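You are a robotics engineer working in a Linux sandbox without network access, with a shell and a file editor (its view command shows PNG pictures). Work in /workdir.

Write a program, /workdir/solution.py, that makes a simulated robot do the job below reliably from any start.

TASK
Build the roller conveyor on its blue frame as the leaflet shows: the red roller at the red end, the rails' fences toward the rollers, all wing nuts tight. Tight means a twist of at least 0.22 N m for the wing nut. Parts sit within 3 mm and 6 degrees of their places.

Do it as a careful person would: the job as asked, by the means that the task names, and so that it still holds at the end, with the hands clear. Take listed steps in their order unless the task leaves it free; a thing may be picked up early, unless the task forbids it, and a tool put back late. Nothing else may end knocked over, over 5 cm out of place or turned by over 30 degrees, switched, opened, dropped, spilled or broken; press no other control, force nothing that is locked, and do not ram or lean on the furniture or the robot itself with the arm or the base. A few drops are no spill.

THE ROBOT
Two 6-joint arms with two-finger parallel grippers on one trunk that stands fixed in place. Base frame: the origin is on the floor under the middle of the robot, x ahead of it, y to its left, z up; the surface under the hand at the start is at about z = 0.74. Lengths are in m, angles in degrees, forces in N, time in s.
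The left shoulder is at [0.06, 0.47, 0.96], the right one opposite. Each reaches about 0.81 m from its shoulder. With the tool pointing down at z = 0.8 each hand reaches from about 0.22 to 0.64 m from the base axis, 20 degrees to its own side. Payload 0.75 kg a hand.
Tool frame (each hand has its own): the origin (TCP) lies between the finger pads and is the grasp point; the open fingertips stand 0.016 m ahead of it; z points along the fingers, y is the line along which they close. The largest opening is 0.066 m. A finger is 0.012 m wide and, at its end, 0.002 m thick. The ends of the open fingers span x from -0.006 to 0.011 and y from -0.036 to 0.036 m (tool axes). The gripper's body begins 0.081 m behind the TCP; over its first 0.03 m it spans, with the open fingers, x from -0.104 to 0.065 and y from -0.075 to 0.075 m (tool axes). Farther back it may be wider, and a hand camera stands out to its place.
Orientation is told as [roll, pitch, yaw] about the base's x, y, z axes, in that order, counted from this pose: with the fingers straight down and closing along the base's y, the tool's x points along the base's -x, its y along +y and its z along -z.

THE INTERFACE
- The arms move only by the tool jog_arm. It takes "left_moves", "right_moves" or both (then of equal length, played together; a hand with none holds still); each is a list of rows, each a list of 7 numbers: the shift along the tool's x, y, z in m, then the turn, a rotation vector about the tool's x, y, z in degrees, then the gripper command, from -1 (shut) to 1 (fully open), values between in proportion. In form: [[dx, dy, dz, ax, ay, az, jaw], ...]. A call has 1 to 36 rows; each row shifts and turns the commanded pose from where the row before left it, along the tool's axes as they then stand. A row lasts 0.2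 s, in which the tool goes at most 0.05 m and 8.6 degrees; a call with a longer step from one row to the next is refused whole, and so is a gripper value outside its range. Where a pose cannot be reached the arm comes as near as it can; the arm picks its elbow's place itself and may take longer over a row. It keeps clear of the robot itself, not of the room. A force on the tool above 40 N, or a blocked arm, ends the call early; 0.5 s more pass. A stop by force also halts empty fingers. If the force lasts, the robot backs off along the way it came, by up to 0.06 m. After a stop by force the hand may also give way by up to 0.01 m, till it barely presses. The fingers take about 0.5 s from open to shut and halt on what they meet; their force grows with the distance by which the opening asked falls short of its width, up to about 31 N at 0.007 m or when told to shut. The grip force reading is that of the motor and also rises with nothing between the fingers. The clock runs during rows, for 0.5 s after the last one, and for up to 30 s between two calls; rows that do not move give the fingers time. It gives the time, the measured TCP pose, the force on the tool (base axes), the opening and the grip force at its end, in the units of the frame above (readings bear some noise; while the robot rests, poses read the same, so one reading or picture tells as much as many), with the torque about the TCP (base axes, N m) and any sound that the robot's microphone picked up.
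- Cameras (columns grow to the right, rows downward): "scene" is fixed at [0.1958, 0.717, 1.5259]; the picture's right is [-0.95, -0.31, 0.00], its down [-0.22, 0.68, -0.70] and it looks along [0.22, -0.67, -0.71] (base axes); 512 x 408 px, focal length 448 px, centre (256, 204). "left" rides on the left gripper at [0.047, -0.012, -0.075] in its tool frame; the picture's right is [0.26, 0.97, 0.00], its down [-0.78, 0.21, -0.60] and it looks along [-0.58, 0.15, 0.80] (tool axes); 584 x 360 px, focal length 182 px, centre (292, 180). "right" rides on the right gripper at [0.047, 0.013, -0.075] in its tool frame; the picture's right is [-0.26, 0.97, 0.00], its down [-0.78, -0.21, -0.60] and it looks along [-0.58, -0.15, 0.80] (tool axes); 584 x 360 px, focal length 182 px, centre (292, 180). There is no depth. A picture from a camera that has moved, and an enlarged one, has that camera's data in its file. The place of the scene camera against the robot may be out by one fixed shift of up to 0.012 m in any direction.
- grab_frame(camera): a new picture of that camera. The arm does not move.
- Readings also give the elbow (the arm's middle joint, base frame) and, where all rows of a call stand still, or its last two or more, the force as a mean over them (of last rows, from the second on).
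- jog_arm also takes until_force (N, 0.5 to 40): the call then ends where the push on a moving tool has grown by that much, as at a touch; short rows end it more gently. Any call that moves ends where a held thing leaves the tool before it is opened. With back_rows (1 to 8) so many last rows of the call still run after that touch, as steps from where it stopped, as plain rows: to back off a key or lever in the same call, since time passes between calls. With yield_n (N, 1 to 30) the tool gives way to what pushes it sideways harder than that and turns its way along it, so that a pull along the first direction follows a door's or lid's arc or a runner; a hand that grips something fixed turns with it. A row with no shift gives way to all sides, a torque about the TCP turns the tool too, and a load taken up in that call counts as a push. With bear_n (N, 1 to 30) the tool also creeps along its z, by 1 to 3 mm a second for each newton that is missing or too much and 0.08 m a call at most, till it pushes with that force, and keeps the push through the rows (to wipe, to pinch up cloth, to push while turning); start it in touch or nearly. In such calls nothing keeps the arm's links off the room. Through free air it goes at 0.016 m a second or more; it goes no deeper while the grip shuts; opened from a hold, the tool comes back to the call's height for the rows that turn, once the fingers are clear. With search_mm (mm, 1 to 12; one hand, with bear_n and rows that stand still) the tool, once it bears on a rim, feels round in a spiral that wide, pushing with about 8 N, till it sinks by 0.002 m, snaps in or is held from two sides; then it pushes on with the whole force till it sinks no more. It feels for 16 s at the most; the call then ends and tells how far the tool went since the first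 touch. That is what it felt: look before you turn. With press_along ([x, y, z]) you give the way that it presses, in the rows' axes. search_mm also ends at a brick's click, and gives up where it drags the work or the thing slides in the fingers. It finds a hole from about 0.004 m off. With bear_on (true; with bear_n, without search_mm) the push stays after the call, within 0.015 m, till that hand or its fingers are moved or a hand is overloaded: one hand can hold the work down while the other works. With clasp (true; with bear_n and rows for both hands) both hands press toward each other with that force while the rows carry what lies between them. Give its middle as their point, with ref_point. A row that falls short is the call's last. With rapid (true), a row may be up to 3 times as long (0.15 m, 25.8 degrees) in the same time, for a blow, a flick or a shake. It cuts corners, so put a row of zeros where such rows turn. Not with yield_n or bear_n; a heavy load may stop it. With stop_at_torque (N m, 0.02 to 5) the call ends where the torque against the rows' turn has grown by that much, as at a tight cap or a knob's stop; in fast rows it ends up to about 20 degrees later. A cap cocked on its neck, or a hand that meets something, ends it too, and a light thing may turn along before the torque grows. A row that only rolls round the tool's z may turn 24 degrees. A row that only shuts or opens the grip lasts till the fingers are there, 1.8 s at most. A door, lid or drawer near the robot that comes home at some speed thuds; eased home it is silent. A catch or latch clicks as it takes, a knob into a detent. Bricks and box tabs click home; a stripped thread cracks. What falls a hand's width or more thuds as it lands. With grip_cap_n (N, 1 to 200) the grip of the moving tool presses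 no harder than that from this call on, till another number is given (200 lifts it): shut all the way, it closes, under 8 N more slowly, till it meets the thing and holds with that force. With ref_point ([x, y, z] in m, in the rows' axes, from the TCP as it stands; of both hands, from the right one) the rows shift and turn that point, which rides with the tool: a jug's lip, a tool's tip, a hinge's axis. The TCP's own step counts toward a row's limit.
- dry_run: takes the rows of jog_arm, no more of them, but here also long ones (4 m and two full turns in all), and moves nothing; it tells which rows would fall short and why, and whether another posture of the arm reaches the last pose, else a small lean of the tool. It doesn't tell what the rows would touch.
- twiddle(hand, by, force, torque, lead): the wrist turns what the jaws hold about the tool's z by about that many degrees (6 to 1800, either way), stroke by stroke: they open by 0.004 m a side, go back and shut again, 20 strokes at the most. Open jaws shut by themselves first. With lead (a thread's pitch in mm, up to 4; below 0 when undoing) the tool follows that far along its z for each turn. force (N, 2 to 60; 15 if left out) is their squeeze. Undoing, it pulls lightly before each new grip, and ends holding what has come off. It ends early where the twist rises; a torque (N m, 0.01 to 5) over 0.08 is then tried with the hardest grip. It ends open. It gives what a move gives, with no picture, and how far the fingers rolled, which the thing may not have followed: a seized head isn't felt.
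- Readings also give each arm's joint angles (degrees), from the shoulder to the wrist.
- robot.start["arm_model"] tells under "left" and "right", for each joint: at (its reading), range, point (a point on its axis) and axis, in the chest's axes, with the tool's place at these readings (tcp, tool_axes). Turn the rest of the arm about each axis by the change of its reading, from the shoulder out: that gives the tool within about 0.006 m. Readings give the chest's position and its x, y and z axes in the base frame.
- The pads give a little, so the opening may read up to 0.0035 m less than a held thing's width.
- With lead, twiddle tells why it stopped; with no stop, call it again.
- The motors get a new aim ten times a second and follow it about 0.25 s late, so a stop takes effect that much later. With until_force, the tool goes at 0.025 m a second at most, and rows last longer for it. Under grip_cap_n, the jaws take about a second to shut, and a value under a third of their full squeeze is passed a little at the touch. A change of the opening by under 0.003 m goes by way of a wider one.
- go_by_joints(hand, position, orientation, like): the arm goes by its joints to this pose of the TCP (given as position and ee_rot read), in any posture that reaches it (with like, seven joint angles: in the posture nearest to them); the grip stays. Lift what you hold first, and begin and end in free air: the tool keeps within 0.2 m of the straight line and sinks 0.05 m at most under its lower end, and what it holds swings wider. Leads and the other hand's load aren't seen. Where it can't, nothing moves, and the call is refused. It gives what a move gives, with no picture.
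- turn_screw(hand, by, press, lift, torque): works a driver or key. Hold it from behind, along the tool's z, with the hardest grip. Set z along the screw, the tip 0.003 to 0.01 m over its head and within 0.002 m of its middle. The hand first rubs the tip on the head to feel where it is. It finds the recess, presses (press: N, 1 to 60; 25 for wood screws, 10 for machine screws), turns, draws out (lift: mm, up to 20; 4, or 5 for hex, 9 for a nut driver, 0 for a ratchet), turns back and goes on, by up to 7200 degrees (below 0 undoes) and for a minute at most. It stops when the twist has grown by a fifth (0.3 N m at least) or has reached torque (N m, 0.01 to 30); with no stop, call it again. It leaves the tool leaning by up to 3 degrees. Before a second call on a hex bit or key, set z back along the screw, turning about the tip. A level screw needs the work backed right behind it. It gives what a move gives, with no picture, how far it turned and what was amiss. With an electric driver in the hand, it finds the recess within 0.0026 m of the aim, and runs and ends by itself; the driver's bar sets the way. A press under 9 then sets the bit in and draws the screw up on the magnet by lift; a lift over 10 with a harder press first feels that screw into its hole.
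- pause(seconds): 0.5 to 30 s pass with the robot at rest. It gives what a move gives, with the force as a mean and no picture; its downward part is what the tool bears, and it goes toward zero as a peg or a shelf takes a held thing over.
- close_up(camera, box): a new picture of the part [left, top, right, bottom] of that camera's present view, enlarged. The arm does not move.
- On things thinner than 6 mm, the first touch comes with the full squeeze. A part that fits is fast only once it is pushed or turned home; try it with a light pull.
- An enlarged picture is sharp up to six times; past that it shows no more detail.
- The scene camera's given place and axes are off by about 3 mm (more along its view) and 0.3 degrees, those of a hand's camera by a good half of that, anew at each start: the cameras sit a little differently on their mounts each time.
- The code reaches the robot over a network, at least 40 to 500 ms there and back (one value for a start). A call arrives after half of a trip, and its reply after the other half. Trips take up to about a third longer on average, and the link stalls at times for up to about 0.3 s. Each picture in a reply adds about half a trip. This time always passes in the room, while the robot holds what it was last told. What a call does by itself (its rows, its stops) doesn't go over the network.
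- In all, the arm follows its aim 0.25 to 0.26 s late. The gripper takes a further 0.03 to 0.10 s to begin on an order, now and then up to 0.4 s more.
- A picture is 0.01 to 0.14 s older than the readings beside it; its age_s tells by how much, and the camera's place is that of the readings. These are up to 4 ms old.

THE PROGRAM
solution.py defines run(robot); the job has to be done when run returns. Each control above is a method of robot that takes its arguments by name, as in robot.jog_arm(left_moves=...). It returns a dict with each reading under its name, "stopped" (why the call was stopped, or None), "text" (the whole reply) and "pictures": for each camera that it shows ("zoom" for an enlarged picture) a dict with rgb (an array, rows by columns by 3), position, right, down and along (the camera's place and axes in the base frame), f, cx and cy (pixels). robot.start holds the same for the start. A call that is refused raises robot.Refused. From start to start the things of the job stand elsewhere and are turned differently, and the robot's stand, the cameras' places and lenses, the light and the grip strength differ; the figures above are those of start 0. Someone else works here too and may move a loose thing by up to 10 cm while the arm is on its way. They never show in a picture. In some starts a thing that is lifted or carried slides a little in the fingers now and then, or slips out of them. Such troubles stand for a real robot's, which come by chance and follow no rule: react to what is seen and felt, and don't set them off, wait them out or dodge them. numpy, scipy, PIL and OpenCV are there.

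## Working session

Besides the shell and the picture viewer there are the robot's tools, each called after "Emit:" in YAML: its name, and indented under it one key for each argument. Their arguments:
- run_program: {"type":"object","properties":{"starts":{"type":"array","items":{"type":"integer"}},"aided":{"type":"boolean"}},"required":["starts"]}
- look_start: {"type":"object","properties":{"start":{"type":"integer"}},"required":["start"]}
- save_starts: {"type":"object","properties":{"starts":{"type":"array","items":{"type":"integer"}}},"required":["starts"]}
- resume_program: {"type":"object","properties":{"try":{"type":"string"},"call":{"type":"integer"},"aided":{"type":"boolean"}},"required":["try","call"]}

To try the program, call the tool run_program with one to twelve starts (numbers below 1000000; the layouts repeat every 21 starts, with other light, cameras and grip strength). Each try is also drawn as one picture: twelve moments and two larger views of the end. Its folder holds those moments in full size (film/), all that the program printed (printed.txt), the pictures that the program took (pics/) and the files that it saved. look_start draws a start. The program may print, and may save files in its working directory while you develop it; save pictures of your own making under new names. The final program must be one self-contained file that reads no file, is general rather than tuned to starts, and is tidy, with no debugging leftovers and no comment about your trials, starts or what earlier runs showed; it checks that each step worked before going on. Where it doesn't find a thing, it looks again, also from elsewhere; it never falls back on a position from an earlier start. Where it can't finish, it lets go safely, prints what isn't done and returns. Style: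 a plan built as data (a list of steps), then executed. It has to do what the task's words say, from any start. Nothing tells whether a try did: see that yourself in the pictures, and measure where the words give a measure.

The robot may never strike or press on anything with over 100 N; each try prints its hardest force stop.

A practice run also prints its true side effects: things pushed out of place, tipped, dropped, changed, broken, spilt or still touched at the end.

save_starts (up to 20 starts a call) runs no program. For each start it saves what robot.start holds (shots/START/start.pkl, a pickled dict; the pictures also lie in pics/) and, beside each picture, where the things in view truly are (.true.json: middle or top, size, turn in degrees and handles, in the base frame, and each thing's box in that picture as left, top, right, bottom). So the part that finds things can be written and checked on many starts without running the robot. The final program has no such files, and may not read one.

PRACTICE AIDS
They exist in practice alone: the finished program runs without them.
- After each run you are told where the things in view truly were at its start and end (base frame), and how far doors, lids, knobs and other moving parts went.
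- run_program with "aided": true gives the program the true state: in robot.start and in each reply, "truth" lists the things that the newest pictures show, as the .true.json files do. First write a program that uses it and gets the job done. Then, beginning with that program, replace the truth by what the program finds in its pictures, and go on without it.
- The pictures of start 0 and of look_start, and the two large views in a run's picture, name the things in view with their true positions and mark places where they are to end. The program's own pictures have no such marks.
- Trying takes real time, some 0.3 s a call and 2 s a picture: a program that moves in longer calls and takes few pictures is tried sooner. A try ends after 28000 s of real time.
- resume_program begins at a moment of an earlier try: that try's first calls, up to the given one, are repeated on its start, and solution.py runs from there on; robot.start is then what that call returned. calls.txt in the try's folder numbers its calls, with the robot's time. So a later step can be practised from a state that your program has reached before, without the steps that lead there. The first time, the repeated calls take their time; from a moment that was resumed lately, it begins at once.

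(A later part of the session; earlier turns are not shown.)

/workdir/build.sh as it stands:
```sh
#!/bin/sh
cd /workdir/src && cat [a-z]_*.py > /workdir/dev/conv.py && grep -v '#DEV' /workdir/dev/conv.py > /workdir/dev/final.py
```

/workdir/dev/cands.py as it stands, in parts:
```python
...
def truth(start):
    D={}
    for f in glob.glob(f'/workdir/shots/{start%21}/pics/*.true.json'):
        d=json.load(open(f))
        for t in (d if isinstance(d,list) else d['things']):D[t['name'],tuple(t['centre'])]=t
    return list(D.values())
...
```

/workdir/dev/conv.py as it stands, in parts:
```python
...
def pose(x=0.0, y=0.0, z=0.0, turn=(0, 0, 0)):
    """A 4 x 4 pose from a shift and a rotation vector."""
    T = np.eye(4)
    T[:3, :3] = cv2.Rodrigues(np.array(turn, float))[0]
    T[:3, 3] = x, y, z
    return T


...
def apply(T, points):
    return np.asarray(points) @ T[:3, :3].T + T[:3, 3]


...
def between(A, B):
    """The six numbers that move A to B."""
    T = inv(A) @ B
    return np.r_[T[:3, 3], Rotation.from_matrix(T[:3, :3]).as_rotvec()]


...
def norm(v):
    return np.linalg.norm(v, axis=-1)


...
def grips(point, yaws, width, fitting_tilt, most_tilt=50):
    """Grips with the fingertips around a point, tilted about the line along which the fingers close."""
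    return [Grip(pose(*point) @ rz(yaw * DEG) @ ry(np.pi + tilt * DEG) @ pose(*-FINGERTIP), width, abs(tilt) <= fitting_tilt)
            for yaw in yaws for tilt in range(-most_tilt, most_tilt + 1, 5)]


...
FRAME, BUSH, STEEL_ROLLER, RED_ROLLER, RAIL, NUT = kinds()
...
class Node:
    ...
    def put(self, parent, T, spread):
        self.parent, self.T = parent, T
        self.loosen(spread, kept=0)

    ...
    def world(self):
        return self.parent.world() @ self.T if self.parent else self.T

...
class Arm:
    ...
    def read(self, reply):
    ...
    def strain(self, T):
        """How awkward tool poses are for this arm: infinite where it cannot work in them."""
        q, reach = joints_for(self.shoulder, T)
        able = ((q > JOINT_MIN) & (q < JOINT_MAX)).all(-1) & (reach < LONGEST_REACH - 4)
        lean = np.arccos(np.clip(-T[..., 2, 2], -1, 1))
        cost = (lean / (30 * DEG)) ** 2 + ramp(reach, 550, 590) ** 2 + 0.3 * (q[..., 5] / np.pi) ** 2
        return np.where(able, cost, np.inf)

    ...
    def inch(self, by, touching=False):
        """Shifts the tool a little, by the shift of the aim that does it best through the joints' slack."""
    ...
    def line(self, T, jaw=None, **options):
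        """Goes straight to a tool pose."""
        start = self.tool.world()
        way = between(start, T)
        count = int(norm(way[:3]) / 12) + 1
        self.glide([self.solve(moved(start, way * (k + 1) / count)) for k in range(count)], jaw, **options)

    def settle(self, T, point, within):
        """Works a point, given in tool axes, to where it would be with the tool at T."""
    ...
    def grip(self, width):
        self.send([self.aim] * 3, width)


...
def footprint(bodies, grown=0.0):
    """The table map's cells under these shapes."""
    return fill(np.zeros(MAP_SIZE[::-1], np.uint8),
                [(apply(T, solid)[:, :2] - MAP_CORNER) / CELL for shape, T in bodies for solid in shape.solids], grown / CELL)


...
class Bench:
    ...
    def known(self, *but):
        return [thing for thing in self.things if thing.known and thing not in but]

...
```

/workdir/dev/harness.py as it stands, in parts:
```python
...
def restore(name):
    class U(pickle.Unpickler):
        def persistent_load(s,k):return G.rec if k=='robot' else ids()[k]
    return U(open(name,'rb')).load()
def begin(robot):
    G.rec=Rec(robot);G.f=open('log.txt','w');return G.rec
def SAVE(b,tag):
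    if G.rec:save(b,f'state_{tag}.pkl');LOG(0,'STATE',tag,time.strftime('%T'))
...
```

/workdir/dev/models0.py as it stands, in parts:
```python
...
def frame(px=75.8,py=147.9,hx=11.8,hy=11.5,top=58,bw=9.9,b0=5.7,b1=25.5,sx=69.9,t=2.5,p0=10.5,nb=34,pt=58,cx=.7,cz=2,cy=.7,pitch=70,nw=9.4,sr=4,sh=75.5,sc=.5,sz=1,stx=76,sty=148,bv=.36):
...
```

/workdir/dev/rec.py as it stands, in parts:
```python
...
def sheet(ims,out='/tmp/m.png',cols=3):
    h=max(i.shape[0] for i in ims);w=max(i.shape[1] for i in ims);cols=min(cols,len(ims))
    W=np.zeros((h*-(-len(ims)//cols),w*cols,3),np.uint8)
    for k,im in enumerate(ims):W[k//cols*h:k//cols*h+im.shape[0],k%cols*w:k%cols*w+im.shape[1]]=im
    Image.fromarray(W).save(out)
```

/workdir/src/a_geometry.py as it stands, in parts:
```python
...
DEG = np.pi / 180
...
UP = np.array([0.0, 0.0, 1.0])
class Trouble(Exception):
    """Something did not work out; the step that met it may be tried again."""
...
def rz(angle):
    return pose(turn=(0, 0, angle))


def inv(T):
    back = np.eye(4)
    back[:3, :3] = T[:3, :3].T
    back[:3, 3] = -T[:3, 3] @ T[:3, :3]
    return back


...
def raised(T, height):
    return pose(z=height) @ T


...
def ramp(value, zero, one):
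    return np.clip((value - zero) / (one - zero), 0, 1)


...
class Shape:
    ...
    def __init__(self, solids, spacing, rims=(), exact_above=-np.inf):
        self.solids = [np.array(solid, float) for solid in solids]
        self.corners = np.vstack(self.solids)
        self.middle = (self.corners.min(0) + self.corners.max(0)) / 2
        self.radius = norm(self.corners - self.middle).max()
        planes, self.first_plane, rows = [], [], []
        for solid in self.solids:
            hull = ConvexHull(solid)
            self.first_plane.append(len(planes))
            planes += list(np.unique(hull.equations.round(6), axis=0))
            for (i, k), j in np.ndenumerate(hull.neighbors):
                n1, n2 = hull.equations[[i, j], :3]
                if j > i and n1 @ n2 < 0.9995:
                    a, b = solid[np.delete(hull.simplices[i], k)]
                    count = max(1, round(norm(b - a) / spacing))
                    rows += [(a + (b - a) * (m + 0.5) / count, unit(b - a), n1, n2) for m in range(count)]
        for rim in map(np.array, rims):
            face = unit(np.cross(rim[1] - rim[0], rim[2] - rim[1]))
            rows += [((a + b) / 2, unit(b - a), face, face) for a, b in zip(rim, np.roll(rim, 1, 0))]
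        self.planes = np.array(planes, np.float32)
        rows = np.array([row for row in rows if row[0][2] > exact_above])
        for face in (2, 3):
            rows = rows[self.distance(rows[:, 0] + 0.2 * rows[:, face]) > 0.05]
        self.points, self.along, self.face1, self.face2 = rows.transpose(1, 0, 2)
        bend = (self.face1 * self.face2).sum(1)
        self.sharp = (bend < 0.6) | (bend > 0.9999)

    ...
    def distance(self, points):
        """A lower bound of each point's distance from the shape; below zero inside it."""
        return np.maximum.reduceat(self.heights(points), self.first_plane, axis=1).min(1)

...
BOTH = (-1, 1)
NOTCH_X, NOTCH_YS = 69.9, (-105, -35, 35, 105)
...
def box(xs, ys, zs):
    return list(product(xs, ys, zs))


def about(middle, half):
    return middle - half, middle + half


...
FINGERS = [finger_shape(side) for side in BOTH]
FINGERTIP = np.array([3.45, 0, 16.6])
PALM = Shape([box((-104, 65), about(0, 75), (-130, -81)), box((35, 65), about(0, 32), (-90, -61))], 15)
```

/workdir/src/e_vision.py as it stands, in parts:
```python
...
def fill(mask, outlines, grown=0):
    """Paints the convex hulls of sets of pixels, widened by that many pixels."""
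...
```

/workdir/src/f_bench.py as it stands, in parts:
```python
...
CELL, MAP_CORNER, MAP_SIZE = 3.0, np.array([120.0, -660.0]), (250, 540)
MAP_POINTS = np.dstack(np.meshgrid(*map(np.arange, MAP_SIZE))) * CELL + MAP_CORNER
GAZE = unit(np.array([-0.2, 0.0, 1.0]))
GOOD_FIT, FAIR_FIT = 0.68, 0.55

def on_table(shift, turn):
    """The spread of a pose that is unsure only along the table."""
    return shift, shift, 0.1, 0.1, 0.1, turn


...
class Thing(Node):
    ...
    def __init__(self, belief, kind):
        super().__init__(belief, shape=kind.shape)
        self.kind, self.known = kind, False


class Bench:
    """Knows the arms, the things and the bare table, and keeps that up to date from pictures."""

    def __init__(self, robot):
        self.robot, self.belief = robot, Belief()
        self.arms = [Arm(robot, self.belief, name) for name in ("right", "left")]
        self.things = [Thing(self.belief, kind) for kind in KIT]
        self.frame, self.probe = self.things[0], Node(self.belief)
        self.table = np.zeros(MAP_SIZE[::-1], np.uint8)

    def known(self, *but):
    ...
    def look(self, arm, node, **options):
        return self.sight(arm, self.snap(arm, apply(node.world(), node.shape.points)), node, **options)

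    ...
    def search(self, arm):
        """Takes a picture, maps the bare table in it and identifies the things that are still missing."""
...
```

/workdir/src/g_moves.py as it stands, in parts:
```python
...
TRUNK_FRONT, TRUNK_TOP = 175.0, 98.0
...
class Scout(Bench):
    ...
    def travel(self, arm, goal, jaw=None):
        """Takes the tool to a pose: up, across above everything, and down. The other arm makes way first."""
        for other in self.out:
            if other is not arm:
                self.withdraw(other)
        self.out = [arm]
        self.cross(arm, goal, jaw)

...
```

Emit:
run_program:
  starts: [0,8,19,6]

```text
start 0: the program ran to its end; ended at 122 s after 118 calls; force stops 0; side effects: none; picture: runs/012_start0/film.png
truly, at the start (base frame, m): saddle bush middle [0.43, -0.294, 0.754], turned 36.0 degrees; saddle bush middle [0.534, -0.198, 0.754], turned 50.0 degrees; saddle bush middle [0.479, -0.209, 0.754], turned 124.0 degrees; saddle bush middle [0.305, -0.125, 0.754], turned -143.0 degrees; saddle bush middle [0.518, -0.123, 0.754], turned -145.0 degrees; saddle bush middle [0.577, -0.262, 0.754], turned 82.0 degrees; saddle bush middle [0.351, -0.254, 0.754], turned 166.0 degrees; saddle bush middle [0.588, -0.139, 0.754], turned -17.0 degrees; steel roller middle [0.365, 0.336, 0.775], turned 6.0 degrees; steel roller middle [0.58, 0.359, 0.775], turned 6.0 degrees; steel roller middle [0.509, 0.351, 0.775], turned 6.0 degrees; brake roller middle [0.437, 0.343, 0.775], turned 6.0 degrees; guide rail middle [0.391, 0.053, 0.755], turned -90.0 degrees; guide rail middle [0.333, 0.07, 0.755], turned -86.0 degrees; wing nut middle [0.417, -0.184, 0.75], turned -162.0 degrees; wing nut middle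 [0.499, -0.278, 0.75], turned 4.0 degrees
truly, at the end (base frame, m): saddle bush middle [0.43, -0.294, 0.754], turned 36.0 degrees; saddle bush middle [0.534, -0.198, 0.754], turned 50.0 degrees; saddle bush middle [0.479, -0.209, 0.754], turned 124.0 degrees; saddle bush middle [0.518, -0.123, 0.754], turned -145.0 degrees; saddle bush middle [0.577, -0.262, 0.754], turned 82.0 degrees; saddle bush middle [0.351, -0.254, 0.754], turned 166.0 degrees; saddle bush middle [0.588, -0.139, 0.754], turned -17.0 degrees; steel roller middle [0.365, 0.336, 0.775], turned 6.0 degrees; steel roller middle [0.58, 0.359, 0.775], turned 6.0 degrees; steel roller middle [0.509, 0.351, 0.775], turned 6.0 degrees; brake roller middle [0.437, 0.343, 0.775], turned 6.0 degrees; guide rail middle [0.391, 0.053, 0.755], turned -90.0 degrees; guide rail middle [0.333, 0.07, 0.755], turned -86.0 degrees; wing nut middle [0.417, -0.184, 0.75], turned -162.0 degrees; wing nut middle [0.46, -0.344, 0.75], turned 32.0 degrees; wing nut middle [0.659, -0.295, 0.75], turned -56.0 degrees
missing [] 125.15179061889648 37.996986252999996

start 8: the program ran to its end; ended at 179 s after 132 calls; force stops 0; side effects: none; picture: runs/012_start8/film.png
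truly, at the start (base frame, m): saddle bush middle [0.504, -0.032, 0.754], turned -68.0 degrees; saddle bush middle [0.409, -0.045, 0.754], turned -23.0 degrees; saddle bush middle [0.571, -0.065, 0.754], turned 125.0 degrees; saddle bush middle [0.321, -0.184, 0.754], turned 159.0 degrees; saddle bush middle [0.295, -0.234, 0.754], turned -84.0 degrees; saddle bush middle [0.469, -0.218, 0.754], turned 129.0 degrees; saddle bush middle [0.586, 0.136, 0.754], turned -90.0 degrees; saddle bush middle [0.475, -0.175, 0.754], turned -180.0 degrees; steel roller middle [0.282, 0.435, 0.775], turned 4.0 degrees; steel roller middle [0.498, 0.449, 0.775], turned 4.0 degrees; steel roller middle [0.426, 0.444, 0.775], turned 4.0 degrees; brake roller middle [0.354, 0.439, 0.775], turned 4.0 degrees; guide rail middle [0.326, 0.112, 0.755], turned -89.0 degrees; guide rail middle [0.257, 0.11, 0.755], turned 90.0 degrees; wing nut middle [0.369, -0.109, 0.75], turned 157.0 degrees; wing nut middle [0.489, -0.076, 0.75], turned 178.0 degrees
truly, at the end (base frame, m): saddle bush middle [0.504, -0.032, 0.754], turned -68.0 degrees; saddle bush middle [0.409, -0.045, 0.754], turned -23.0 degrees; saddle bush middle [0.571, -0.065, 0.754], turned 125.0 degrees; saddle bush middle [0.321, -0.184, 0.754], turned 159.0 degrees; saddle bush middle [0.295, -0.234, 0.754], turned -84.0 degrees; saddle bush middle [0.469, -0.218, 0.754], turned 129.0 degrees; saddle bush middle [0.586, 0.136, 0.754], turned -90.0 degrees; saddle bush middle [0.475, -0.175, 0.754], turned -180.0 degrees; steel roller middle [0.282, 0.435, 0.775], turned 4.0 degrees; steel roller middle [0.498, 0.449, 0.775], turned 4.0 degrees; steel roller middle [0.426, 0.444, 0.775], turned 4.0 degrees; brake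 roller middle [0.354, 0.439, 0.775], turned 4.0 degrees; guide rail middle [0.326, 0.112, 0.755], turned -89.0 degrees; guide rail middle [0.257, 0.11, 0.755], turned 90.0 degrees; wing nut middle [0.369, -0.109, 0.75], turned 157.0 degrees; wing nut middle [0.489, -0.076, 0.75], turned 178.0 degrees
missing [] 157.2496247291565 45.71164833700001

start 19: the program ran to its end; ended at 155 s after 120 calls; force stops 0; side effects: none; picture: runs/012_start19/film.png
truly, at the start (base frame, m): saddle bush middle [0.493, -0.301, 0.754], turned -76.0 degrees; saddle bush middle [0.48, -0.189, 0.754], turned -65.0 degrees; saddle bush middle [0.537, -0.295, 0.754], turned -89.0 degrees; saddle bush middle [0.589, -0.264, 0.754], turned 34.0 degrees; saddle bush middle [0.448, -0.383, 0.754], turned -52.0 degrees; saddle bush middle [0.607, -0.175, 0.754], turned 173.0 degrees; saddle bush middle [0.367, -0.243, 0.754], turned -165.0 degrees; saddle bush middle [0.635, -0.343, 0.754], turned 119.0 degrees; steel roller middle [0.418, 0.325, 0.775], turned 0.0 degrees; steel roller middle [0.634, 0.326, 0.775], turned 0.0 degrees; steel roller middle [0.562, 0.325, 0.775], turned 0.0 degrees; brake roller middle [0.49, 0.325, 0.775], turned 0.0 degrees; guide rail middle [0.429, 0.064, 0.755], turned -91.0 degrees; guide rail middle [0.345, 0.03, 0.755], turned -91.0 degrees; wing nut middle [0.343, -0.347, 0.75], turned 172.0 degrees; wing nut middle [0.436, -0.143, 0.75], turned 78.0 degrees
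truly, at the end (base frame, m): saddle bush middle [0.493, -0.301, 0.754], turned -76.0 degrees; saddle bush middle [0.48, -0.189, 0.754], turned -65.0 degrees; saddle bush middle [0.537, -0.295, 0.754], turned -89.0 degrees; saddle bush middle [0.589, -0.264, 0.754], turned 34.0 degrees; saddle bush middle [0.448, -0.383, 0.754], turned -52.0 degrees; saddle bush middle [0.607, -0.175, 0.754], turned 173.0 degrees; saddle bush middle [0.367, -0.243, 0.754], turned -165.0 degrees; saddle bush middle [0.635, -0.343, 0.754], turned 119.0 degrees; steel roller middle [0.418, 0.325, 0.775], turned 0.0 degrees; steel roller middle [0.634, 0.326, 0.775], turned 0.0 degrees; steel roller middle [0.562, 0.325, 0.775], turned 0.0 degrees; brake roller middle [0.49, 0.325, 0.775], turned 0.0 degrees; guide rail middle [0.429, 0.064, 0.755], turned -91.0 degrees; guide rail middle [0.345, 0.03, 0.755], turned -91.0 degrees; wing nut middle [0.343, -0.347, 0.75], turned 172.0 degrees; wing nut middle [0.436, -0.143, 0.75], turned 78.0 degrees
missing [] 139.39820981025696 41.419820795

start 6: the program ran to its end; ended at 202 s after 131 calls; force stops 0; side effects: none; picture: runs/012_start6/film.png
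truly, at the start (base frame, m): saddle bush middle [0.676, -0.267, 0.754], turned -146.0 degrees; saddle bush middle [0.316, -0.342, 0.754], turned 45.0 degrees; saddle bush middle [0.53, -0.375, 0.754], turned -111.0 degrees; saddle bush middle [0.649, -0.394, 0.754], turned 23.0 degrees; saddle bush middle [0.352, -0.269, 0.754], turned -106.0 degrees; saddle bush middle [0.667, -0.327, 0.754], turned -34.0 degrees; saddle bush middle [0.294, -0.297, 0.754], turned -127.0 degrees; saddle bush middle [0.571, -0.324, 0.754], turned 154.0 degrees; steel roller middle [0.416, 0.28, 0.775], turned 13.0 degrees; steel roller middle [0.626, 0.33, 0.775], turned 13.0 degrees; steel roller middle [0.556, 0.314, 0.775], turned 13.0 degrees; brake roller middle [0.486, 0.297, 0.775], turned 13.0 degrees; guide rail middle [0.363, -0.067, 0.755], turned -89.0 degrees; guide rail middle [0.295, -0.001, 0.755], turned -92.0 degrees; wing nut middle [0.356, -0.361, 0.75], turned -93.0 degrees; wing nut middle [0.347, -0.415, 0.75], turned -17.0 degrees
truly, at the end (base frame, m): saddle bush middle [0.676, -0.267, 0.754], turned -146.0 degrees; saddle bush middle [0.316, -0.342, 0.754], turned 45.0 degrees; saddle bush middle [0.53, -0.375, 0.754], turned -111.0 degrees; saddle bush middle [0.649, -0.394, 0.754], turned 23.0 degrees; saddle bush middle [0.352, -0.269, 0.754], turned -106.0 degrees; saddle bush middle [0.667, -0.327, 0.754], turned -34.0 degrees; saddle bush middle [0.294, -0.297, 0.754], turned -127.0 degrees; saddle bush middle [0.571, -0.324, 0.754], turned 154.0 degrees; steel roller middle [0.416, 0.28, 0.775], turned 13.0 degrees; steel roller middle [0.626, 0.33, 0.775], turned 13.0 degrees; steel roller middle [0.556, 0.314, 0.775], turned 13.0 degrees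; brake roller middle [0.486, 0.297, 0.775], turned 13.0 degrees; guide rail middle [0.363, -0.067, 0.755], turned -89.0 degrees; guide rail middle [0.295, -0.001, 0.755], turned -92.0 degrees; wing nut middle [0.356, -0.361, 0.75], turned -93.0 degrees; wing nut middle [0.347, -0.415, 0.75], turned -17.0 degrees
missing ['guide rail'] 168.6048104763031 50.046772833
```

```bash
cd /workdir && export OMP_NUM_THREADS=1 OPENBLAS_NUM_THREADS=1; grep -h "identify guide" runs/012_*/log.txt; cat > dev/mapview.py <<'EOF'
import sys;sys.path.insert(0,'/workdir/dev')
from cands import *
def mapimg(b,extra=None):
    im=np.dstack([b.table*120,b.table*90,b.table*50]).astype(np.uint8)
    if extra is not None:im[extra>0]=(60,140,60)
    col={'blue':(60,90,255),'grey':(220,220,220),'red':(255,40,40),'yellow':(255,230,0)}
    for t in b.known():im[footprint([(t.shape,t.world())])>0]=col[t.kind.colour] if t.kind is not NUT else (0,255,255)
    im=cv2.resize(im,None,fx=2,fy=2,interpolation=cv2.INTER_NEAREST)
    for a in b.arms:
        for r in(590,690):cv2.circle(im,tuple(np.int32((a.shoulder[:2]-MAP_CORNER)/CELL*2).tolist()),int(r/CELL*2),(120,120,120))
    return im[30:850,:470]
if __name__=='__main__':
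    ims=[]
    for run in sys.argv[2:]:
        b=restore(f'/workdir/runs/{run}/state_{sys.argv[1]}.pkl');ims.append(mapimg(b))
        E=[]
        for t in truth(int(run.split('start')[1])):
            c=np.array(t['centre'])*1000-740*UP;d=[apply(k.world(),k.shape.middle)-c for k in b.known()];d=min(d,key=norm)
            if norm(d)<25:E.append(d)
        print(run,between(pose(),b.frame.T)/[1,1,1,DEG,DEG,DEG],'err mean',np.mean(E,0),'sd',np.std(E,0),len(E))
    sheet(ims,cols=4)
EOF
python dev/mapview.py survey 012_start0 012_start8 012_start19 012_start6; cp /tmp/m.png /tmp/m2.png; python dev/show.py 012_start6 $(grep "identify guide" runs/012_start6/log.txt | awk '{print $2}' | head -6| paste -sd,) 3
```

```text
1 14 22s   identify guide rail [396.  36.] [0.77 0.78 0.98 0.98] sh 0.91 other 0
1 36 35s   identify guide rail [336.  60.] [0.75 0.81 0.81 0.81] sh 1.00 other 0
1 14 25s   identify guide rail [441.  48.] [0.76 0.85 0.85 0.85] sh 1.00 other 0
1 15 25s   identify guide rail [ 435. -126.] [0.26 0.28 0.29 0.31] sh 0.84 other 0
1 16 25s   identify guide rail [441. 222.] [0.22 0.25 0.27 0.29] sh 0.80 other 0
1 17 25s   identify guide rail [ 462. -108.] [0.16 0.17 0.2  0.21] sh 0.81 other 0
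1 38 46s   identify guide rail [357.  18.] [0.79 0.81 0.81 0.81] sh 1.00 other 0
1 35 53s   identify guide rail [300. -15.] [0.59 0.67 0.67 0.67] sh 1.00 other 0
1 36 53s   identify guide rail [363. -84.] [0.77 0.89 0.89 0.89] sh 0.93 other 0
1 37 53s   identify guide rail [ 294. -189.] [0.32 0.34 0.4  0.41] sh 1.00 other 0
1 38 53s   identify guide rail [ 369. -258.] [0.25 0.25 0.25 0.26] sh 0.74 other 0
1 55 77s   identify guide rail [ 291. -186.] [0.39 0.39 0.39 0.4 ] sh 0.98 other 0
1 118 173s   identify guide rail [291.   0.] [0.59 0.64 0.64 0.64] sh 1.00 other 0
1 119 173s   identify guide rail [297. 174.] [0.33 0.33 0.34 0.34] sh 1.00 other 0
1 120 173s   identify guide rail [324. 186.] [0.15 0.18 0.18 0.19] sh 0.93 other 0
1 123 182s   identify guide rail [297. 189.] [0.3 0.3 0.3 0.3] sh 1.00 other 0
1 35 47s   identify guide rail [315. 102.] [0.84 0.86 0.86 0.86] sh 1.00 other 0
1 36 47s   identify guide rail [255.  93.] [0.57 0.57 0.58 0.74] sh 0.99 other 0
012_start0 [511.35  66.66   0.08   0.09   0.02  -0.36] err mean [ 0.3  -2.37 -0.18] sd [1.96 0.97 0.18] 16
012_start8 [453.19 167.95   0.06  -0.02  -0.04  -0.27] err mean [-7.97 -2.62 -0.18] sd [2.05 1.15 0.18] 16
012_start19 [562.47  24.81   0.1   -0.01   0.13   0.56] err mean [ 2.59  4.67 -0.19] sd [2.28 1.25 0.17] 16
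012_start6 [506.91 -28.57   0.05   0.02  -0.02   0.6 ] err mean [-2.85  1.84 -0.19] sd [3.22 1.61 0.18] 15
```

View /tmp/m2.png

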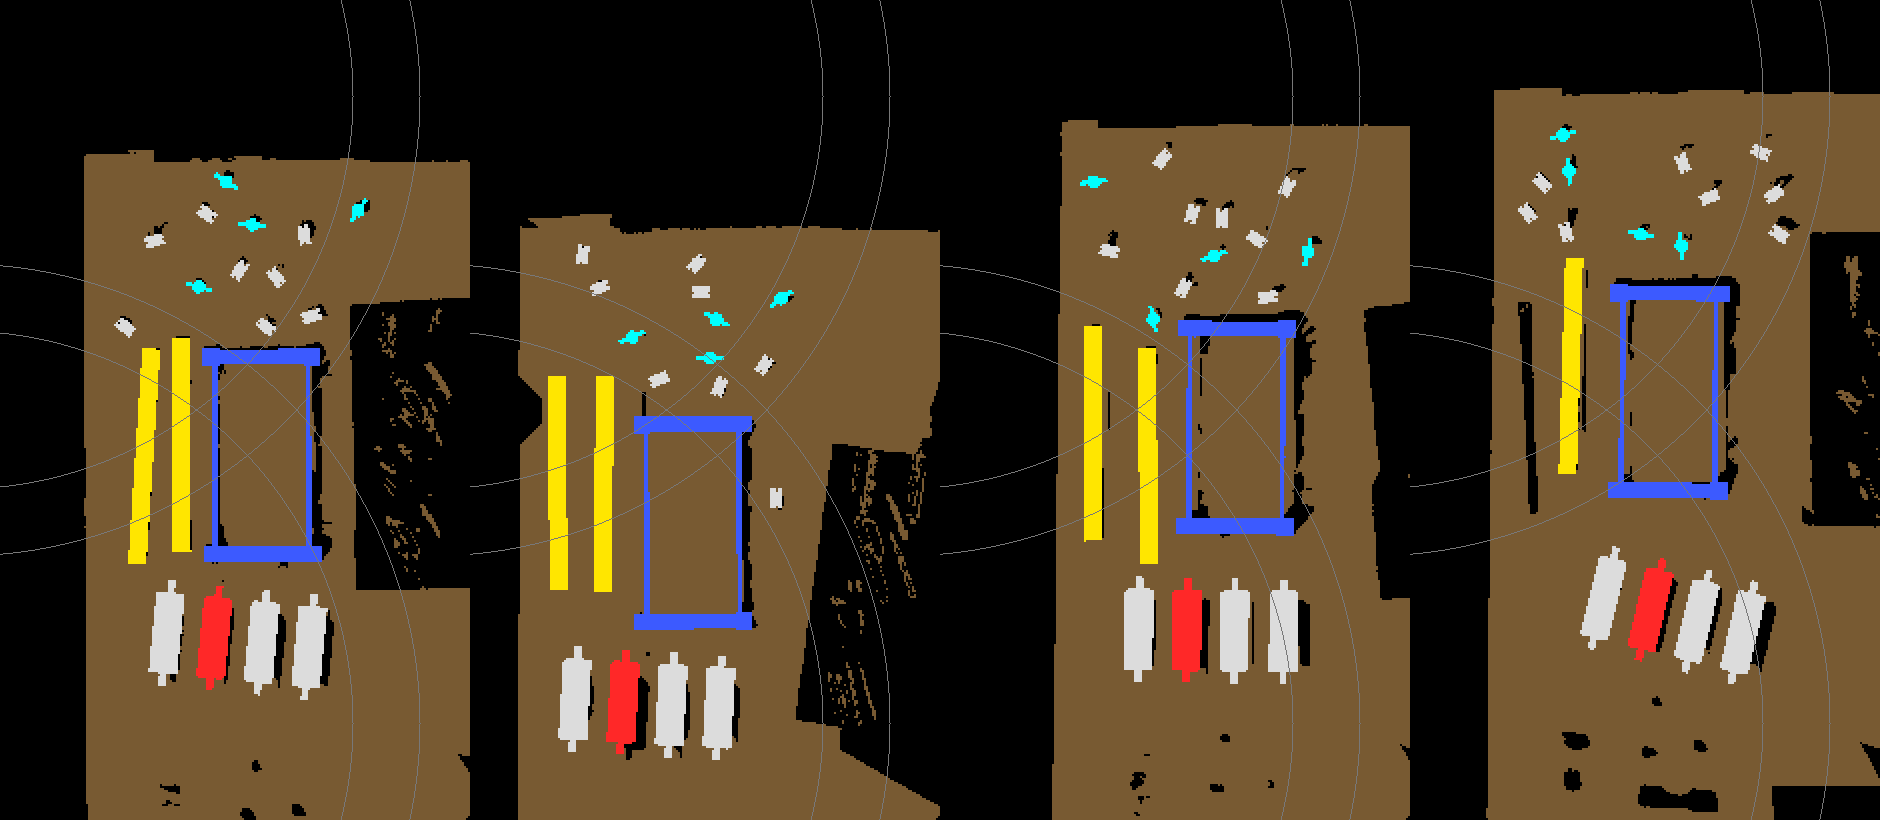

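View /tmp/m.png

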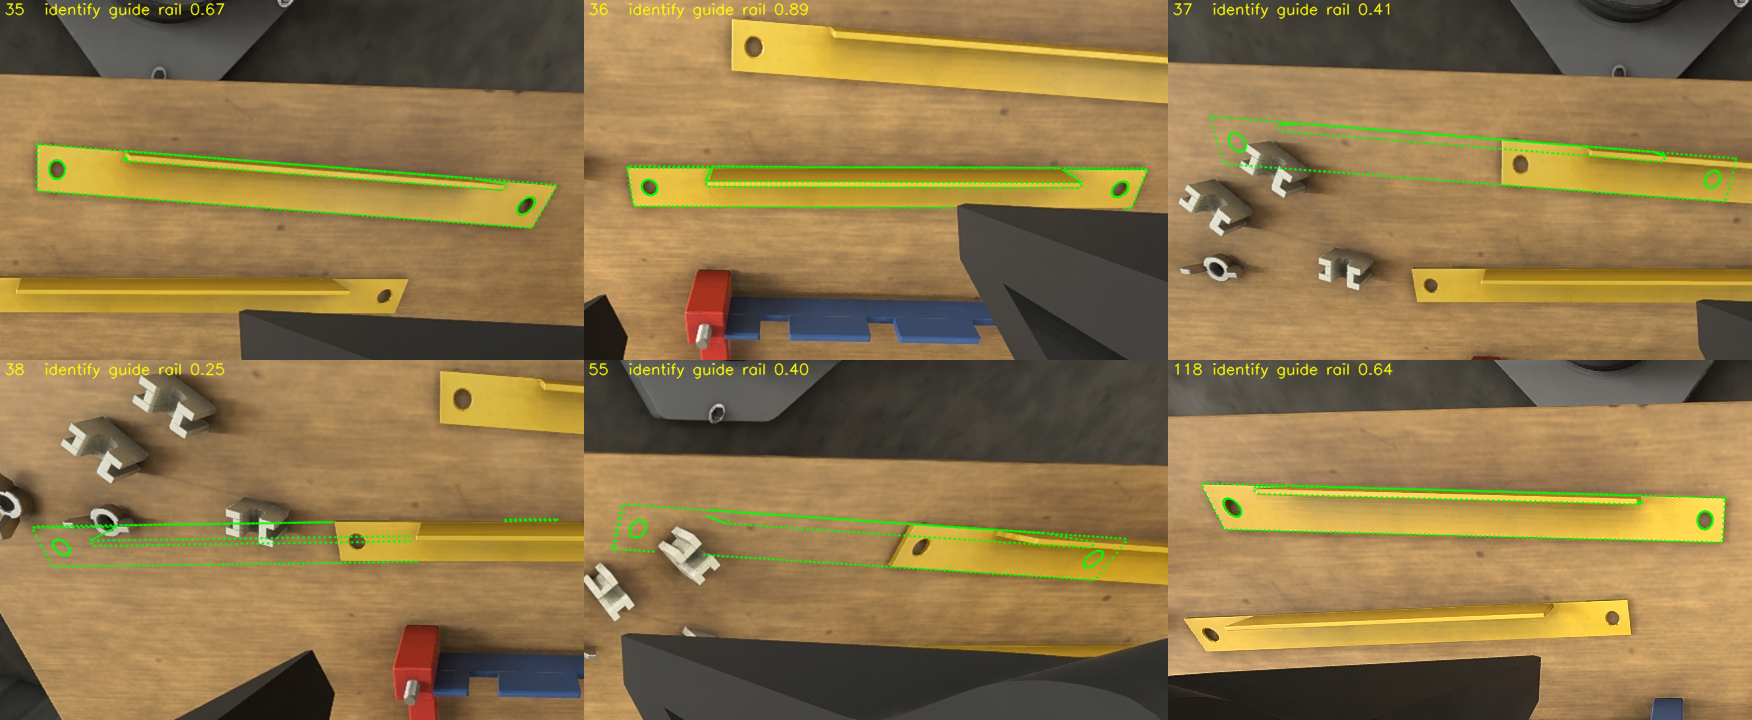

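```bash
cd /workdir && export OMP_NUM_THREADS=1 OPENBLAS_NUM_THREADS=1; cat runs/012_*/log.txt | grep identify | python -c "
import sys,re,collections
D=collections.defaultdict(list)
for l in sys.stdin:
    m=re.search(r'identify (\w+ \w+) \[.*?\] \[(.*?)\] sh',l);D[m[1]].append(float(m[2].split()[-1]))
for k,v in D.items():print(k,len(v),[x for x in sorted(v) if x>.42])"
cat > src/h_plan.py <<'EOF'


# ---------------------------------------------------------------- choosing grips and routes

# One carry by one arm. taken, placed: the twins of the thing's start and of its goal that the grip refers to.
Leg = namedtuple("Leg", "cost arm grip taken placed goal", defaults=[None] * 5)
ROOM_TO_GRIP, ROOM_TO_LET_GO = 16.0, 10.0
TRUNK = np.array(box((TRUNK_FRONT - 40, TRUNK_FRONT), range(-600, 601, 30), [TRUNK_TOP]))


def cheapest(bounds, evaluate, limit=None, nothing=(np.inf, None)):
    """Works choices out in the order of their costs' lower bounds; returns the result whose first item is least."""
    best = nothing
    for flat in np.argsort(bounds, axis=None)[:limit]:
        if bounds.flat[flat] >= best[0] - 0.02:
            break
        best = min(best, evaluate(*np.unravel_index(flat, bounds.shape)), key=lambda result: result[0])
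    return best


def crowding(tool, opening, obstacles):
    """What it costs that the hand comes near other things: infinite if it would touch them."""
    hand = [(PALM, tool)] + [(shape, tool @ pose(y=side * opening / 2)) for side, shape in zip(BOTH, FINGERS)]
    gap = apply(tool, PALM.corners)[:, 2].min() - 4
    for shape, T in hand:
        near = obstacles[norm(obstacles - apply(T, shape.middle)) < shape.radius + 12]
        if len(near):
            gap = min(gap, shape.distance(apply(inv(T), near)).min() - 4 * (shape is PALM))
    return ramp(gap, 7, 1) if gap > 1 else np.inf


class Planner(Scout):
    """Works out which arm takes a thing, by which grip and by way of which place."""

    def obstacles(self, *but):
        return np.vstack([TRUNK] + [apply(thing.world(), thing.shape.outposts) for thing in self.known(*but)])

    def strains(self, kind, poses, fitting=False):
        """The strain of holding a part at these poses, by arm, pose, twin and grip."""
        tools = (np.array(poses)[:, None] @ np.array(kind.twins))[:, :, None] @ np.array([grip.T for grip in kind.grips])
        usable = (tools[..., 2, 2] < -0.55) & [grip.fitting or not fitting for grip in kind.grips]
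        strains = np.full((len(self.arms), *usable.shape), np.inf)
        if usable.any():
            strains[:, usable] = [arm.strain(tools[usable]) for arm in self.arms]
        return strains

    def leg(self, thing, start, goal, fitting):
        """The best way to carry a thing from one pose to another in a single grip."""
        kind, obstacles = thing.kind, self.obstacles(thing)
        strains = self.strains(kind, [start, goal], fitting)

        def at(end, a, g):
            place, room = ((start, ROOM_TO_GRIP), (goal, ROOM_TO_LET_GO))[end]
            return cheapest(strains[a, end, :, g], lambda t: (strains[a, end, t, g] + crowding(
                place @ kind.twins[t] @ kind.grips[g].T, kind.grips[g].width + room, obstacles), kind.twins[t]))

        def carry(a, g):
            (taking, taken), (placing, placed) = at(0, a, g), at(1, a, g)
            return Leg(taking + placing, self.arms[a], kind.grips[g], taken, placed, goal)
        return cheapest(strains.min(2).sum(1), carry, nothing=Leg(np.inf))

    def bare(self, *but):
        """The map's cells where there is table and nothing on it, these things aside."""
        return self.table & ~self.cradle & ~footprint([(thing.shape, thing.world()) for thing in self.known(*but)])

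    def spots(self, thing, bare, turns, margin, step):
        """Poses in which a thing has room on the bare cells."""
        half = int(norm(thing.shape.corners).max() + margin) // int(CELL) + 2
        found = []
        for turn in turns:
            outlines = [apply(turn, solid)[:, :2] / CELL + half for solid in thing.shape.solids]
            stamp = fill(np.zeros((2 * half + 1,) * 2, np.uint8), outlines, margin / CELL)
            room = cv2.erode(bare, stamp, borderValue=0)[::step, ::step] > 0
            found += [pose(*place) @ turn for place in MAP_POINTS[::step, ::step][room]]
        return np.reshape(found, (-1, 4, 4))

    def relay(self, thing, goal):
        """The first leg of the best way to a goal by a stop on the table; its cost is that of the whole way."""
        kind, start = thing.kind, thing.world()
        spots = self.spots(thing, self.bare(thing), [rz(yaw * DEG) @ kind.rests[0] for yaw in range(0, 180, 30)], 18, 7)
        spots = spots[(spots[:, 0, 3] < 560) & (norm(spots[:, :2, 3] - goal[:2, 3]) < 450)]
        at_start, at_goal = self.strains(kind, [start]).min(2), self.strains(kind, [goal], True).min(2)
        at_spots = self.strains(kind, spots).min(2)
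        first, second = (at_start + at_spots).min((0, 2)), (at_spots + at_goal).min((0, 2))
        detour = 4 + at_spots.min((0, 2))

        def by(s):
            leg = self.leg(thing, start, spots[s], False)
            return leg._replace(cost=leg.cost + min(detour[s], self.leg(thing, spots[s], goal, True).cost))
        return cheapest(first + np.minimum(second, detour), by, 150, Leg(np.inf))
EOF
cat > src/i_hands.py <<'EOF'


# ---------------------------------------------------------------- handling

class Handler(Planner):
    """Picks things up, sets them down and fits them."""

    def lose(self, thing):
        thing.known = False
        raise Trouble(f"the {thing.kind.name} is not where it was thought to be")

    def close_on(self, arm, thing, hold, width):
        """Shuts the fingers on a thing, with the tool at `hold` in the thing's axes."""
        self.travel(arm, raised(thing.world() @ hold, 42), width + ROOM_TO_GRIP)
        if not self.look(arm, thing):
            self.lose(thing)
        arm.line(raised(thing.world() @ hold, 1))
        if not self.look(arm, thing):
            self.lose(thing)
        arm.settle(thing.world() @ hold, FINGERTIP, 0.9)
        arm.grip(0)
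        LOG(1, 'gripped', arm.opening, arm.reply[arm.name + '_finger_force'])  #DEV
        if not -3.5 < arm.opening - width < 1.5:
            arm.grip(width + ROOM_TO_GRIP)
            self.lose(thing)

    def pick(self, thing, leg):
        arm, hold = leg.arm, leg.taken @ leg.grip.T
        LOG(0, 'pick', thing.kind.name, thing.world()[:3, 3], arm.name, 'cost', leg.cost, 'lean', np.arccos(-(thing.world() @ hold)[2, 2]) / DEG, 'w', leg.grip.width, 'to', leg.goal[:3, 3])  #DEV
        self.close_on(arm, thing, hold, leg.grip.width)
        thing.hand_over(arm.tool, inv(hold), (1, 0, 1, 0, 1, 0), (0.7, 0.4, 1, 2, 3, 1.5))
        arm.line(raised(arm.tool.world(), 30))
        self.look(arm, thing)

    def let_go(self, arm, thing, parent, ideal, free, spread):
        thing.hand_over(parent, ideal, free, spread)
        arm.grip(arm.opening + ROOM_TO_LET_GO)
        arm.line(raised(arm.tool.world(), 42))
        if not self.look(arm, thing):
            self.lose(thing)

    def set_down(self, thing, leg):
        arm, goal = leg.arm, leg.goal @ leg.placed
        self.travel(arm, raised(goal @ inv(thing.T), 15))
        arm.line(raised(goal @ inv(thing.T), 2))
        arm.inch(UP * (goal[2, 3] - thing.world()[2, 3] - 2.5), touching=True)
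        self.let_go(arm, thing, None, goal, (1, 1, 0, 0, 0, 1), on_table(1.5, 2))

    def insert(self, thing, leg, seat):
        arm, seat, entry = leg.arm, seat @ leg.placed, thing.kind.entry

        def goal(height):
            return raised(self.frame.world() @ seat, height) @ inv(thing.T)

        def miss():
            return (self.frame.world() @ seat - thing.world())[:3, 3]

        self.travel(arm, goal(entry + 12))
        for height in (8, 4):
            self.look(arm, self.frame, share=0.03)
            self.look(arm, thing)
            if norm(between(arm.tool.world(), goal(0))[3:]) > 0.7 * DEG:
                arm.line(goal(entry + height))
            arm.settle(goal(entry + height), thing.T[:3, 3], 0.5)
        for _ in range(8):
            before = miss()
            arm.inch(np.maximum(before - 4 * UP, -8), touching=True)
            LOG(1, 'down', miss(), between(arm.tool.world(), goal(0))[3:] / DEG, arm.reply[arm.name + '_ft_force'])  #DEV
            if miss()[2] - before[2] < 1:
                break
        self.look(arm, thing)
        self.let_go(arm, thing, self.frame, seat, (0, 0, 1, 0, 0, 0), (1, 1, 2, 2, 2, 2))
        LOG(0, 'fitted', thing.kind.name, between(seat, thing.T) / [1, 1, 1, DEG, DEG, DEG])  #DEV
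EOF
python - <<'EOF'
s=open('src/f_bench.py').read()
s=s.replace("GOOD_FIT, FAIR_FIT = 0.68, 0.55","GOOD_FIT, FAIR_FIT = 0.62, 0.52")
s=s.replace('''        self.kind, self.known = kind, False
''','''        self.kind, self.known = kind, False

    def hand_over(self, parent, ideal, free, spread):
        """Fixes the thing to another parent at the ideal pose; along and about the free axes it stays as it is."""
        T = inv(parent.world()) @ self.world() if parent else self.world()
        placed = pose(turn=Rotation.from_matrix(T[:3, :3] @ ideal[:3, :3].T).as_rotvec() * free[3:]) @ ideal
        placed[:3, 3] = ideal[:3, 3] + (T - ideal)[:3, 3] * free[:3]
        self.put(parent, placed, spread)
''').replace('''        self.table = np.zeros(MAP_SIZE[::-1], np.uint8)
''','''        self.table, self.cradle = footprint([]), footprint([])
''')
open('src/f_bench.py','w').write(s)
s=open('src/a_geometry.py').read()
s=s.replace('''        bend = (self.face1''','''        self.outposts = self.points[np.unique((self.points / 4).round(), axis=0, return_index=True)[1]]
        bend = (self.face1''')
open('src/a_geometry.py','w').write(s)
s=open('src/g_moves.py').read()
s+='''        self.chart()

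    def chart(self):
        """Completes the table's map: the table goes on under the parts, and the rollers' cradle is no table."""
        hull = fill(footprint([]), [np.argwhere(self.table)[:, ::-1]])
        self.table |= hull & footprint([(thing.shape, thing.T) for thing in self.known()], 18)
        self.table &= abs(MAP_POINTS[..., 1] - self.frame.T[1, 3]) < 380
        rollers = [apply(thing.T, box(about(0, 58), about(0, 40), [0])) for thing in self.known() if thing.shape is RED_ROLLER.shape]
        if rollers:
            self.cradle = fill(footprint([]), [(np.vstack(rollers)[:, :2] - MAP_CORNER) / CELL])
'''
open('src/g_moves.py','w').write(s)
EOF
./build.sh; cat > /tmp/a.py <<'EOF'
import sys;sys.path.insert(0,'/workdir/dev')
from mapview import *
b=restore('/workdir/runs/012_start0/state_survey.pkl');b.__class__=Handler;b.chart()
print(len(b.obstacles()))
for side in BOTH:
  for y in NOTCH_YS:
    seat=pose(side*NOTCH_X,y,30)@rz(np.pi/2);t0=time.time()
    print(side,y,[round(b.leg(t,t.T,b.frame.T@seat,True).cost,2) for t in b.things if t.kind is BUSH],time.time()-t0)
for t in b.things:
    if t.kind is BUSH:
        t0=time.time();l=b.relay(t,b.frame.T@pose(-NOTCH_X,105,30)@rz(np.pi/2));print(t.T[:2,3],l.cost,l.goal[:2,3] if l.arm else None,time.time()-t0)
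EOF
python /tmp/a.py | sed 's/np.float64//g'
```

```text
guide rail 18 [0.64, 0.67, 0.74, 0.81, 0.81, 0.85, 0.86, 0.89, 0.98]
steel roller 168 [0.43, 0.43, 0.44, 0.46, 0.46, 0.81, 0.82, 0.84, 0.86, 0.86, 0.86, 0.87, 0.87, 0.89, 0.9, 0.91, 0.93]
saddle bush 68 [0.44, 0.45, 0.47, 0.48, 0.48, 0.65, 0.69, 0.69, 0.74, 0.74, 0.76, 0.76, 0.77, 0.77, 0.8, 0.82, 0.82, 0.84, 0.86, 0.86, 0.86, 0.87, 0.87, 0.87, 0.87, 0.88, 0.88, 0.9, 0.9, 0.9, 0.91, 0.91, 0.91, 0.92, 0.92, 0.92, 0.93, 0.94, 0.95, 0.96, 0.97, 0.97]
wing nut 43 [0.48, 0.68, 0.68, 0.7, 0.71, 0.71, 0.72, 0.73, 0.73, 0.76, 0.77, 0.78, 0.79, 0.79, 0.79, 0.8, 0.82]
red roller 4 [0.81, 0.85, 0.85, 0.86]
9232
-1 -105 [(2.09), (0.22), (0.25), (0.22), (0.26), (0.3), (0.25), (0.22)] 0.02671337127685547
-1 -35 [(2.5), (1.33), (1.32), (1.32), (1.38), (1.36), (1.33), (1.51)] 0.03501439094543457
-1 35 [(4.96), (4.33), inf, inf, (4.24), (4.53), (4.32), inf] 0.026487350463867188
-1 105 [inf, inf, inf, inf, inf, inf, inf, inf] 0.003679037094116211
1 -105 [inf, inf, inf, inf, inf, inf, inf, inf] 0.0033593177795410156
1 -35 [inf, inf, inf, inf, inf, inf, inf, inf] 0.00331878662109375
1 35 [inf, inf, inf, inf, inf, inf, inf, inf] 0.0032775402069091797
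1 105 [inf, inf, inf, inf, inf, inf, inf, inf] 0.003292560577392578
[ 586.   -141.79] 1.1283124862868048 [288. -30.] 0.1143186092376709
[ 532.68 -200.83] 0.04117776930002076 [288.  -9.] 0.1172635555267334
[ 517.27 -126.17] 0.12219737572290884 [288.  33.] 0.12117910385131836
[ 428.12 -295.71] 0.03826645397871007 [288.  -9.] 0.1129155158996582
[ 574.9  -264.31] 0.07947855490115496 [288.  12.] 0.11181044578552246
[ 478.15 -210.68] 0.03559376867379361 [288.  12.] 0.12553620338439941
[ 350.58 -255.38] 0.049401934129228185 [288.  12.] 0.12200260162353516
[ 306.45 -125.82] 0.040217095095887306 [288.  -9.] 0.11523056030273438
```

```bash
cd /workdir && cat > solution.py <<'EOF'
import os;os.environ['OMP_NUM_THREADS']='1'
import sys;sys.path.insert(0,'/workdir/dev')
from harness import *
def run(robot):
    begin(robot);b=restore('/workdir/runs/012_start0/state_survey.pkl');b.__class__=Handler;b.chart()
    for y in(-105,-35,105):
        seat=pose(-NOTCH_X,y,30)@rz(np.pi/2);goal=b.frame.T@seat
        loose=[t for t in b.things if t.kind is BUSH and not t.parent]
        leg,t=min([(b.leg(t,t.T,goal,True),t) for t in loose],key=lambda x:x[0].cost)
        if leg.cost>3:
            leg,t=min([(b.relay(t,goal),t) for t in loose],key=lambda x:x[0].cost)
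            b.pick(t,leg);b.set_down(t,leg);leg=b.leg(t,t.T,goal,True)
        b.pick(t,leg);SAVE(b,f'picked{y}');b.insert(t,leg,seat)
    SAVE(b,'end')
EOF
tail -2 runs/012_start0/calls.txt
```

```text
117 121.8 s jog_arm
118 121.9 s grab_frame
```

Emit:
resume_program:
  try: "012_start0"
  call: 118

```text
start 0: the program crashed; ended at 247 s after 102 calls; force stops 0; side effects: none; picture: runs/013_start0/film.png
truly, at the start (base frame, m): saddle bush middle [0.43, -0.294, 0.754], turned 36.0 degrees; saddle bush middle [0.534, -0.198, 0.754], turned 50.0 degrees; saddle bush middle [0.479, -0.209, 0.754], turned 124.0 degrees; saddle bush middle [0.305, -0.125, 0.754], turned -143.0 degrees; saddle bush middle [0.518, -0.123, 0.754], turned -145.0 degrees; saddle bush middle [0.577, -0.262, 0.754], turned 82.0 degrees; saddle bush middle [0.351, -0.254, 0.754], turned 166.0 degrees; saddle bush middle [0.588, -0.139, 0.754], turned -17.0 degrees; steel roller middle [0.365, 0.336, 0.775], turned 6.0 degrees; steel roller middle [0.58, 0.359, 0.775], turned 6.0 degrees; steel roller middle [0.509, 0.351, 0.775], turned 6.0 degrees; brake roller middle [0.437, 0.343, 0.775], turned 6.0 degrees; guide rail middle [0.391, 0.053, 0.755], turned -90.0 degrees; guide rail middle [0.333, 0.07, 0.755], turned -86.0 degrees; wing nut middle [0.417, -0.184, 0.75], turned -162.0 degrees; wing nut middle [0.499, -0.278, 0.75], turned 4.0 degrees
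truly, at the end (base frame, m): saddle bush middle [0.44, -0.035, 0.786], turned 90.0 degrees; saddle bush middle [0.534, -0.198, 0.754], turned 50.0 degrees; saddle bush middle [0.441, 0.035, 0.786], turned -90.0 degrees; saddle bush middle [0.577, -0.262, 0.754], turned 82.0 degrees; saddle bush middle [0.351, -0.254, 0.754], turned 166.0 degrees; saddle bush middle [0.588, -0.139, 0.754], turned -17.0 degrees; steel roller middle [0.365, 0.336, 0.775], turned 6.0 degrees; steel roller middle [0.58, 0.359, 0.775], turned 6.0 degrees; steel roller middle [0.509, 0.351, 0.775], turned 6.0 degrees; brake roller middle [0.437, 0.343, 0.775], turned 6.0 degrees; guide rail middle [0.391, 0.053, 0.755], turned -90.0 degrees; guide rail middle [0.333, 0.07, 0.755], turned -86.0 degrees; wing nut middle [0.417, -0.184, 0.75], turned -162.0 degrees; wing nut middle [0.499, -0.278, 0.75], turned 4.0 degrees; wing nut middle [0.46, -0.344, 0.75], turned 32.0 degrees; wing nut middle [0.659, -0.295, 0.75], turned -56.0 degrees
Traceback (most recent call last):
  File "solution.py", line 13, in run
    b.pick(t,leg);SAVE(b,f'picked{y}');b.insert(t,leg,seat)
    ~~~~~~^^^^^^^
  File "/workdir/dev/conv.py", line 1078, in pick
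    self.close_on(arm, thing, hold, leg.grip.width)
    ~~~~~~~~~~~~~^^^^^^^^^^^^^^^^^^^^^^^^^^^^^^^^^^
  File "/workdir/dev/conv.py", line 1064, in close_on
    self.lose(thing)
    ~~~~~~~~~^^^^^^^
  File "/workdir/dev/conv.py", line 1058, in lose
    raise Trouble(f"the {thing.kind.name} is not where it was thought to be")
conv.Trouble: the saddle bush is not where it was thought to be
```

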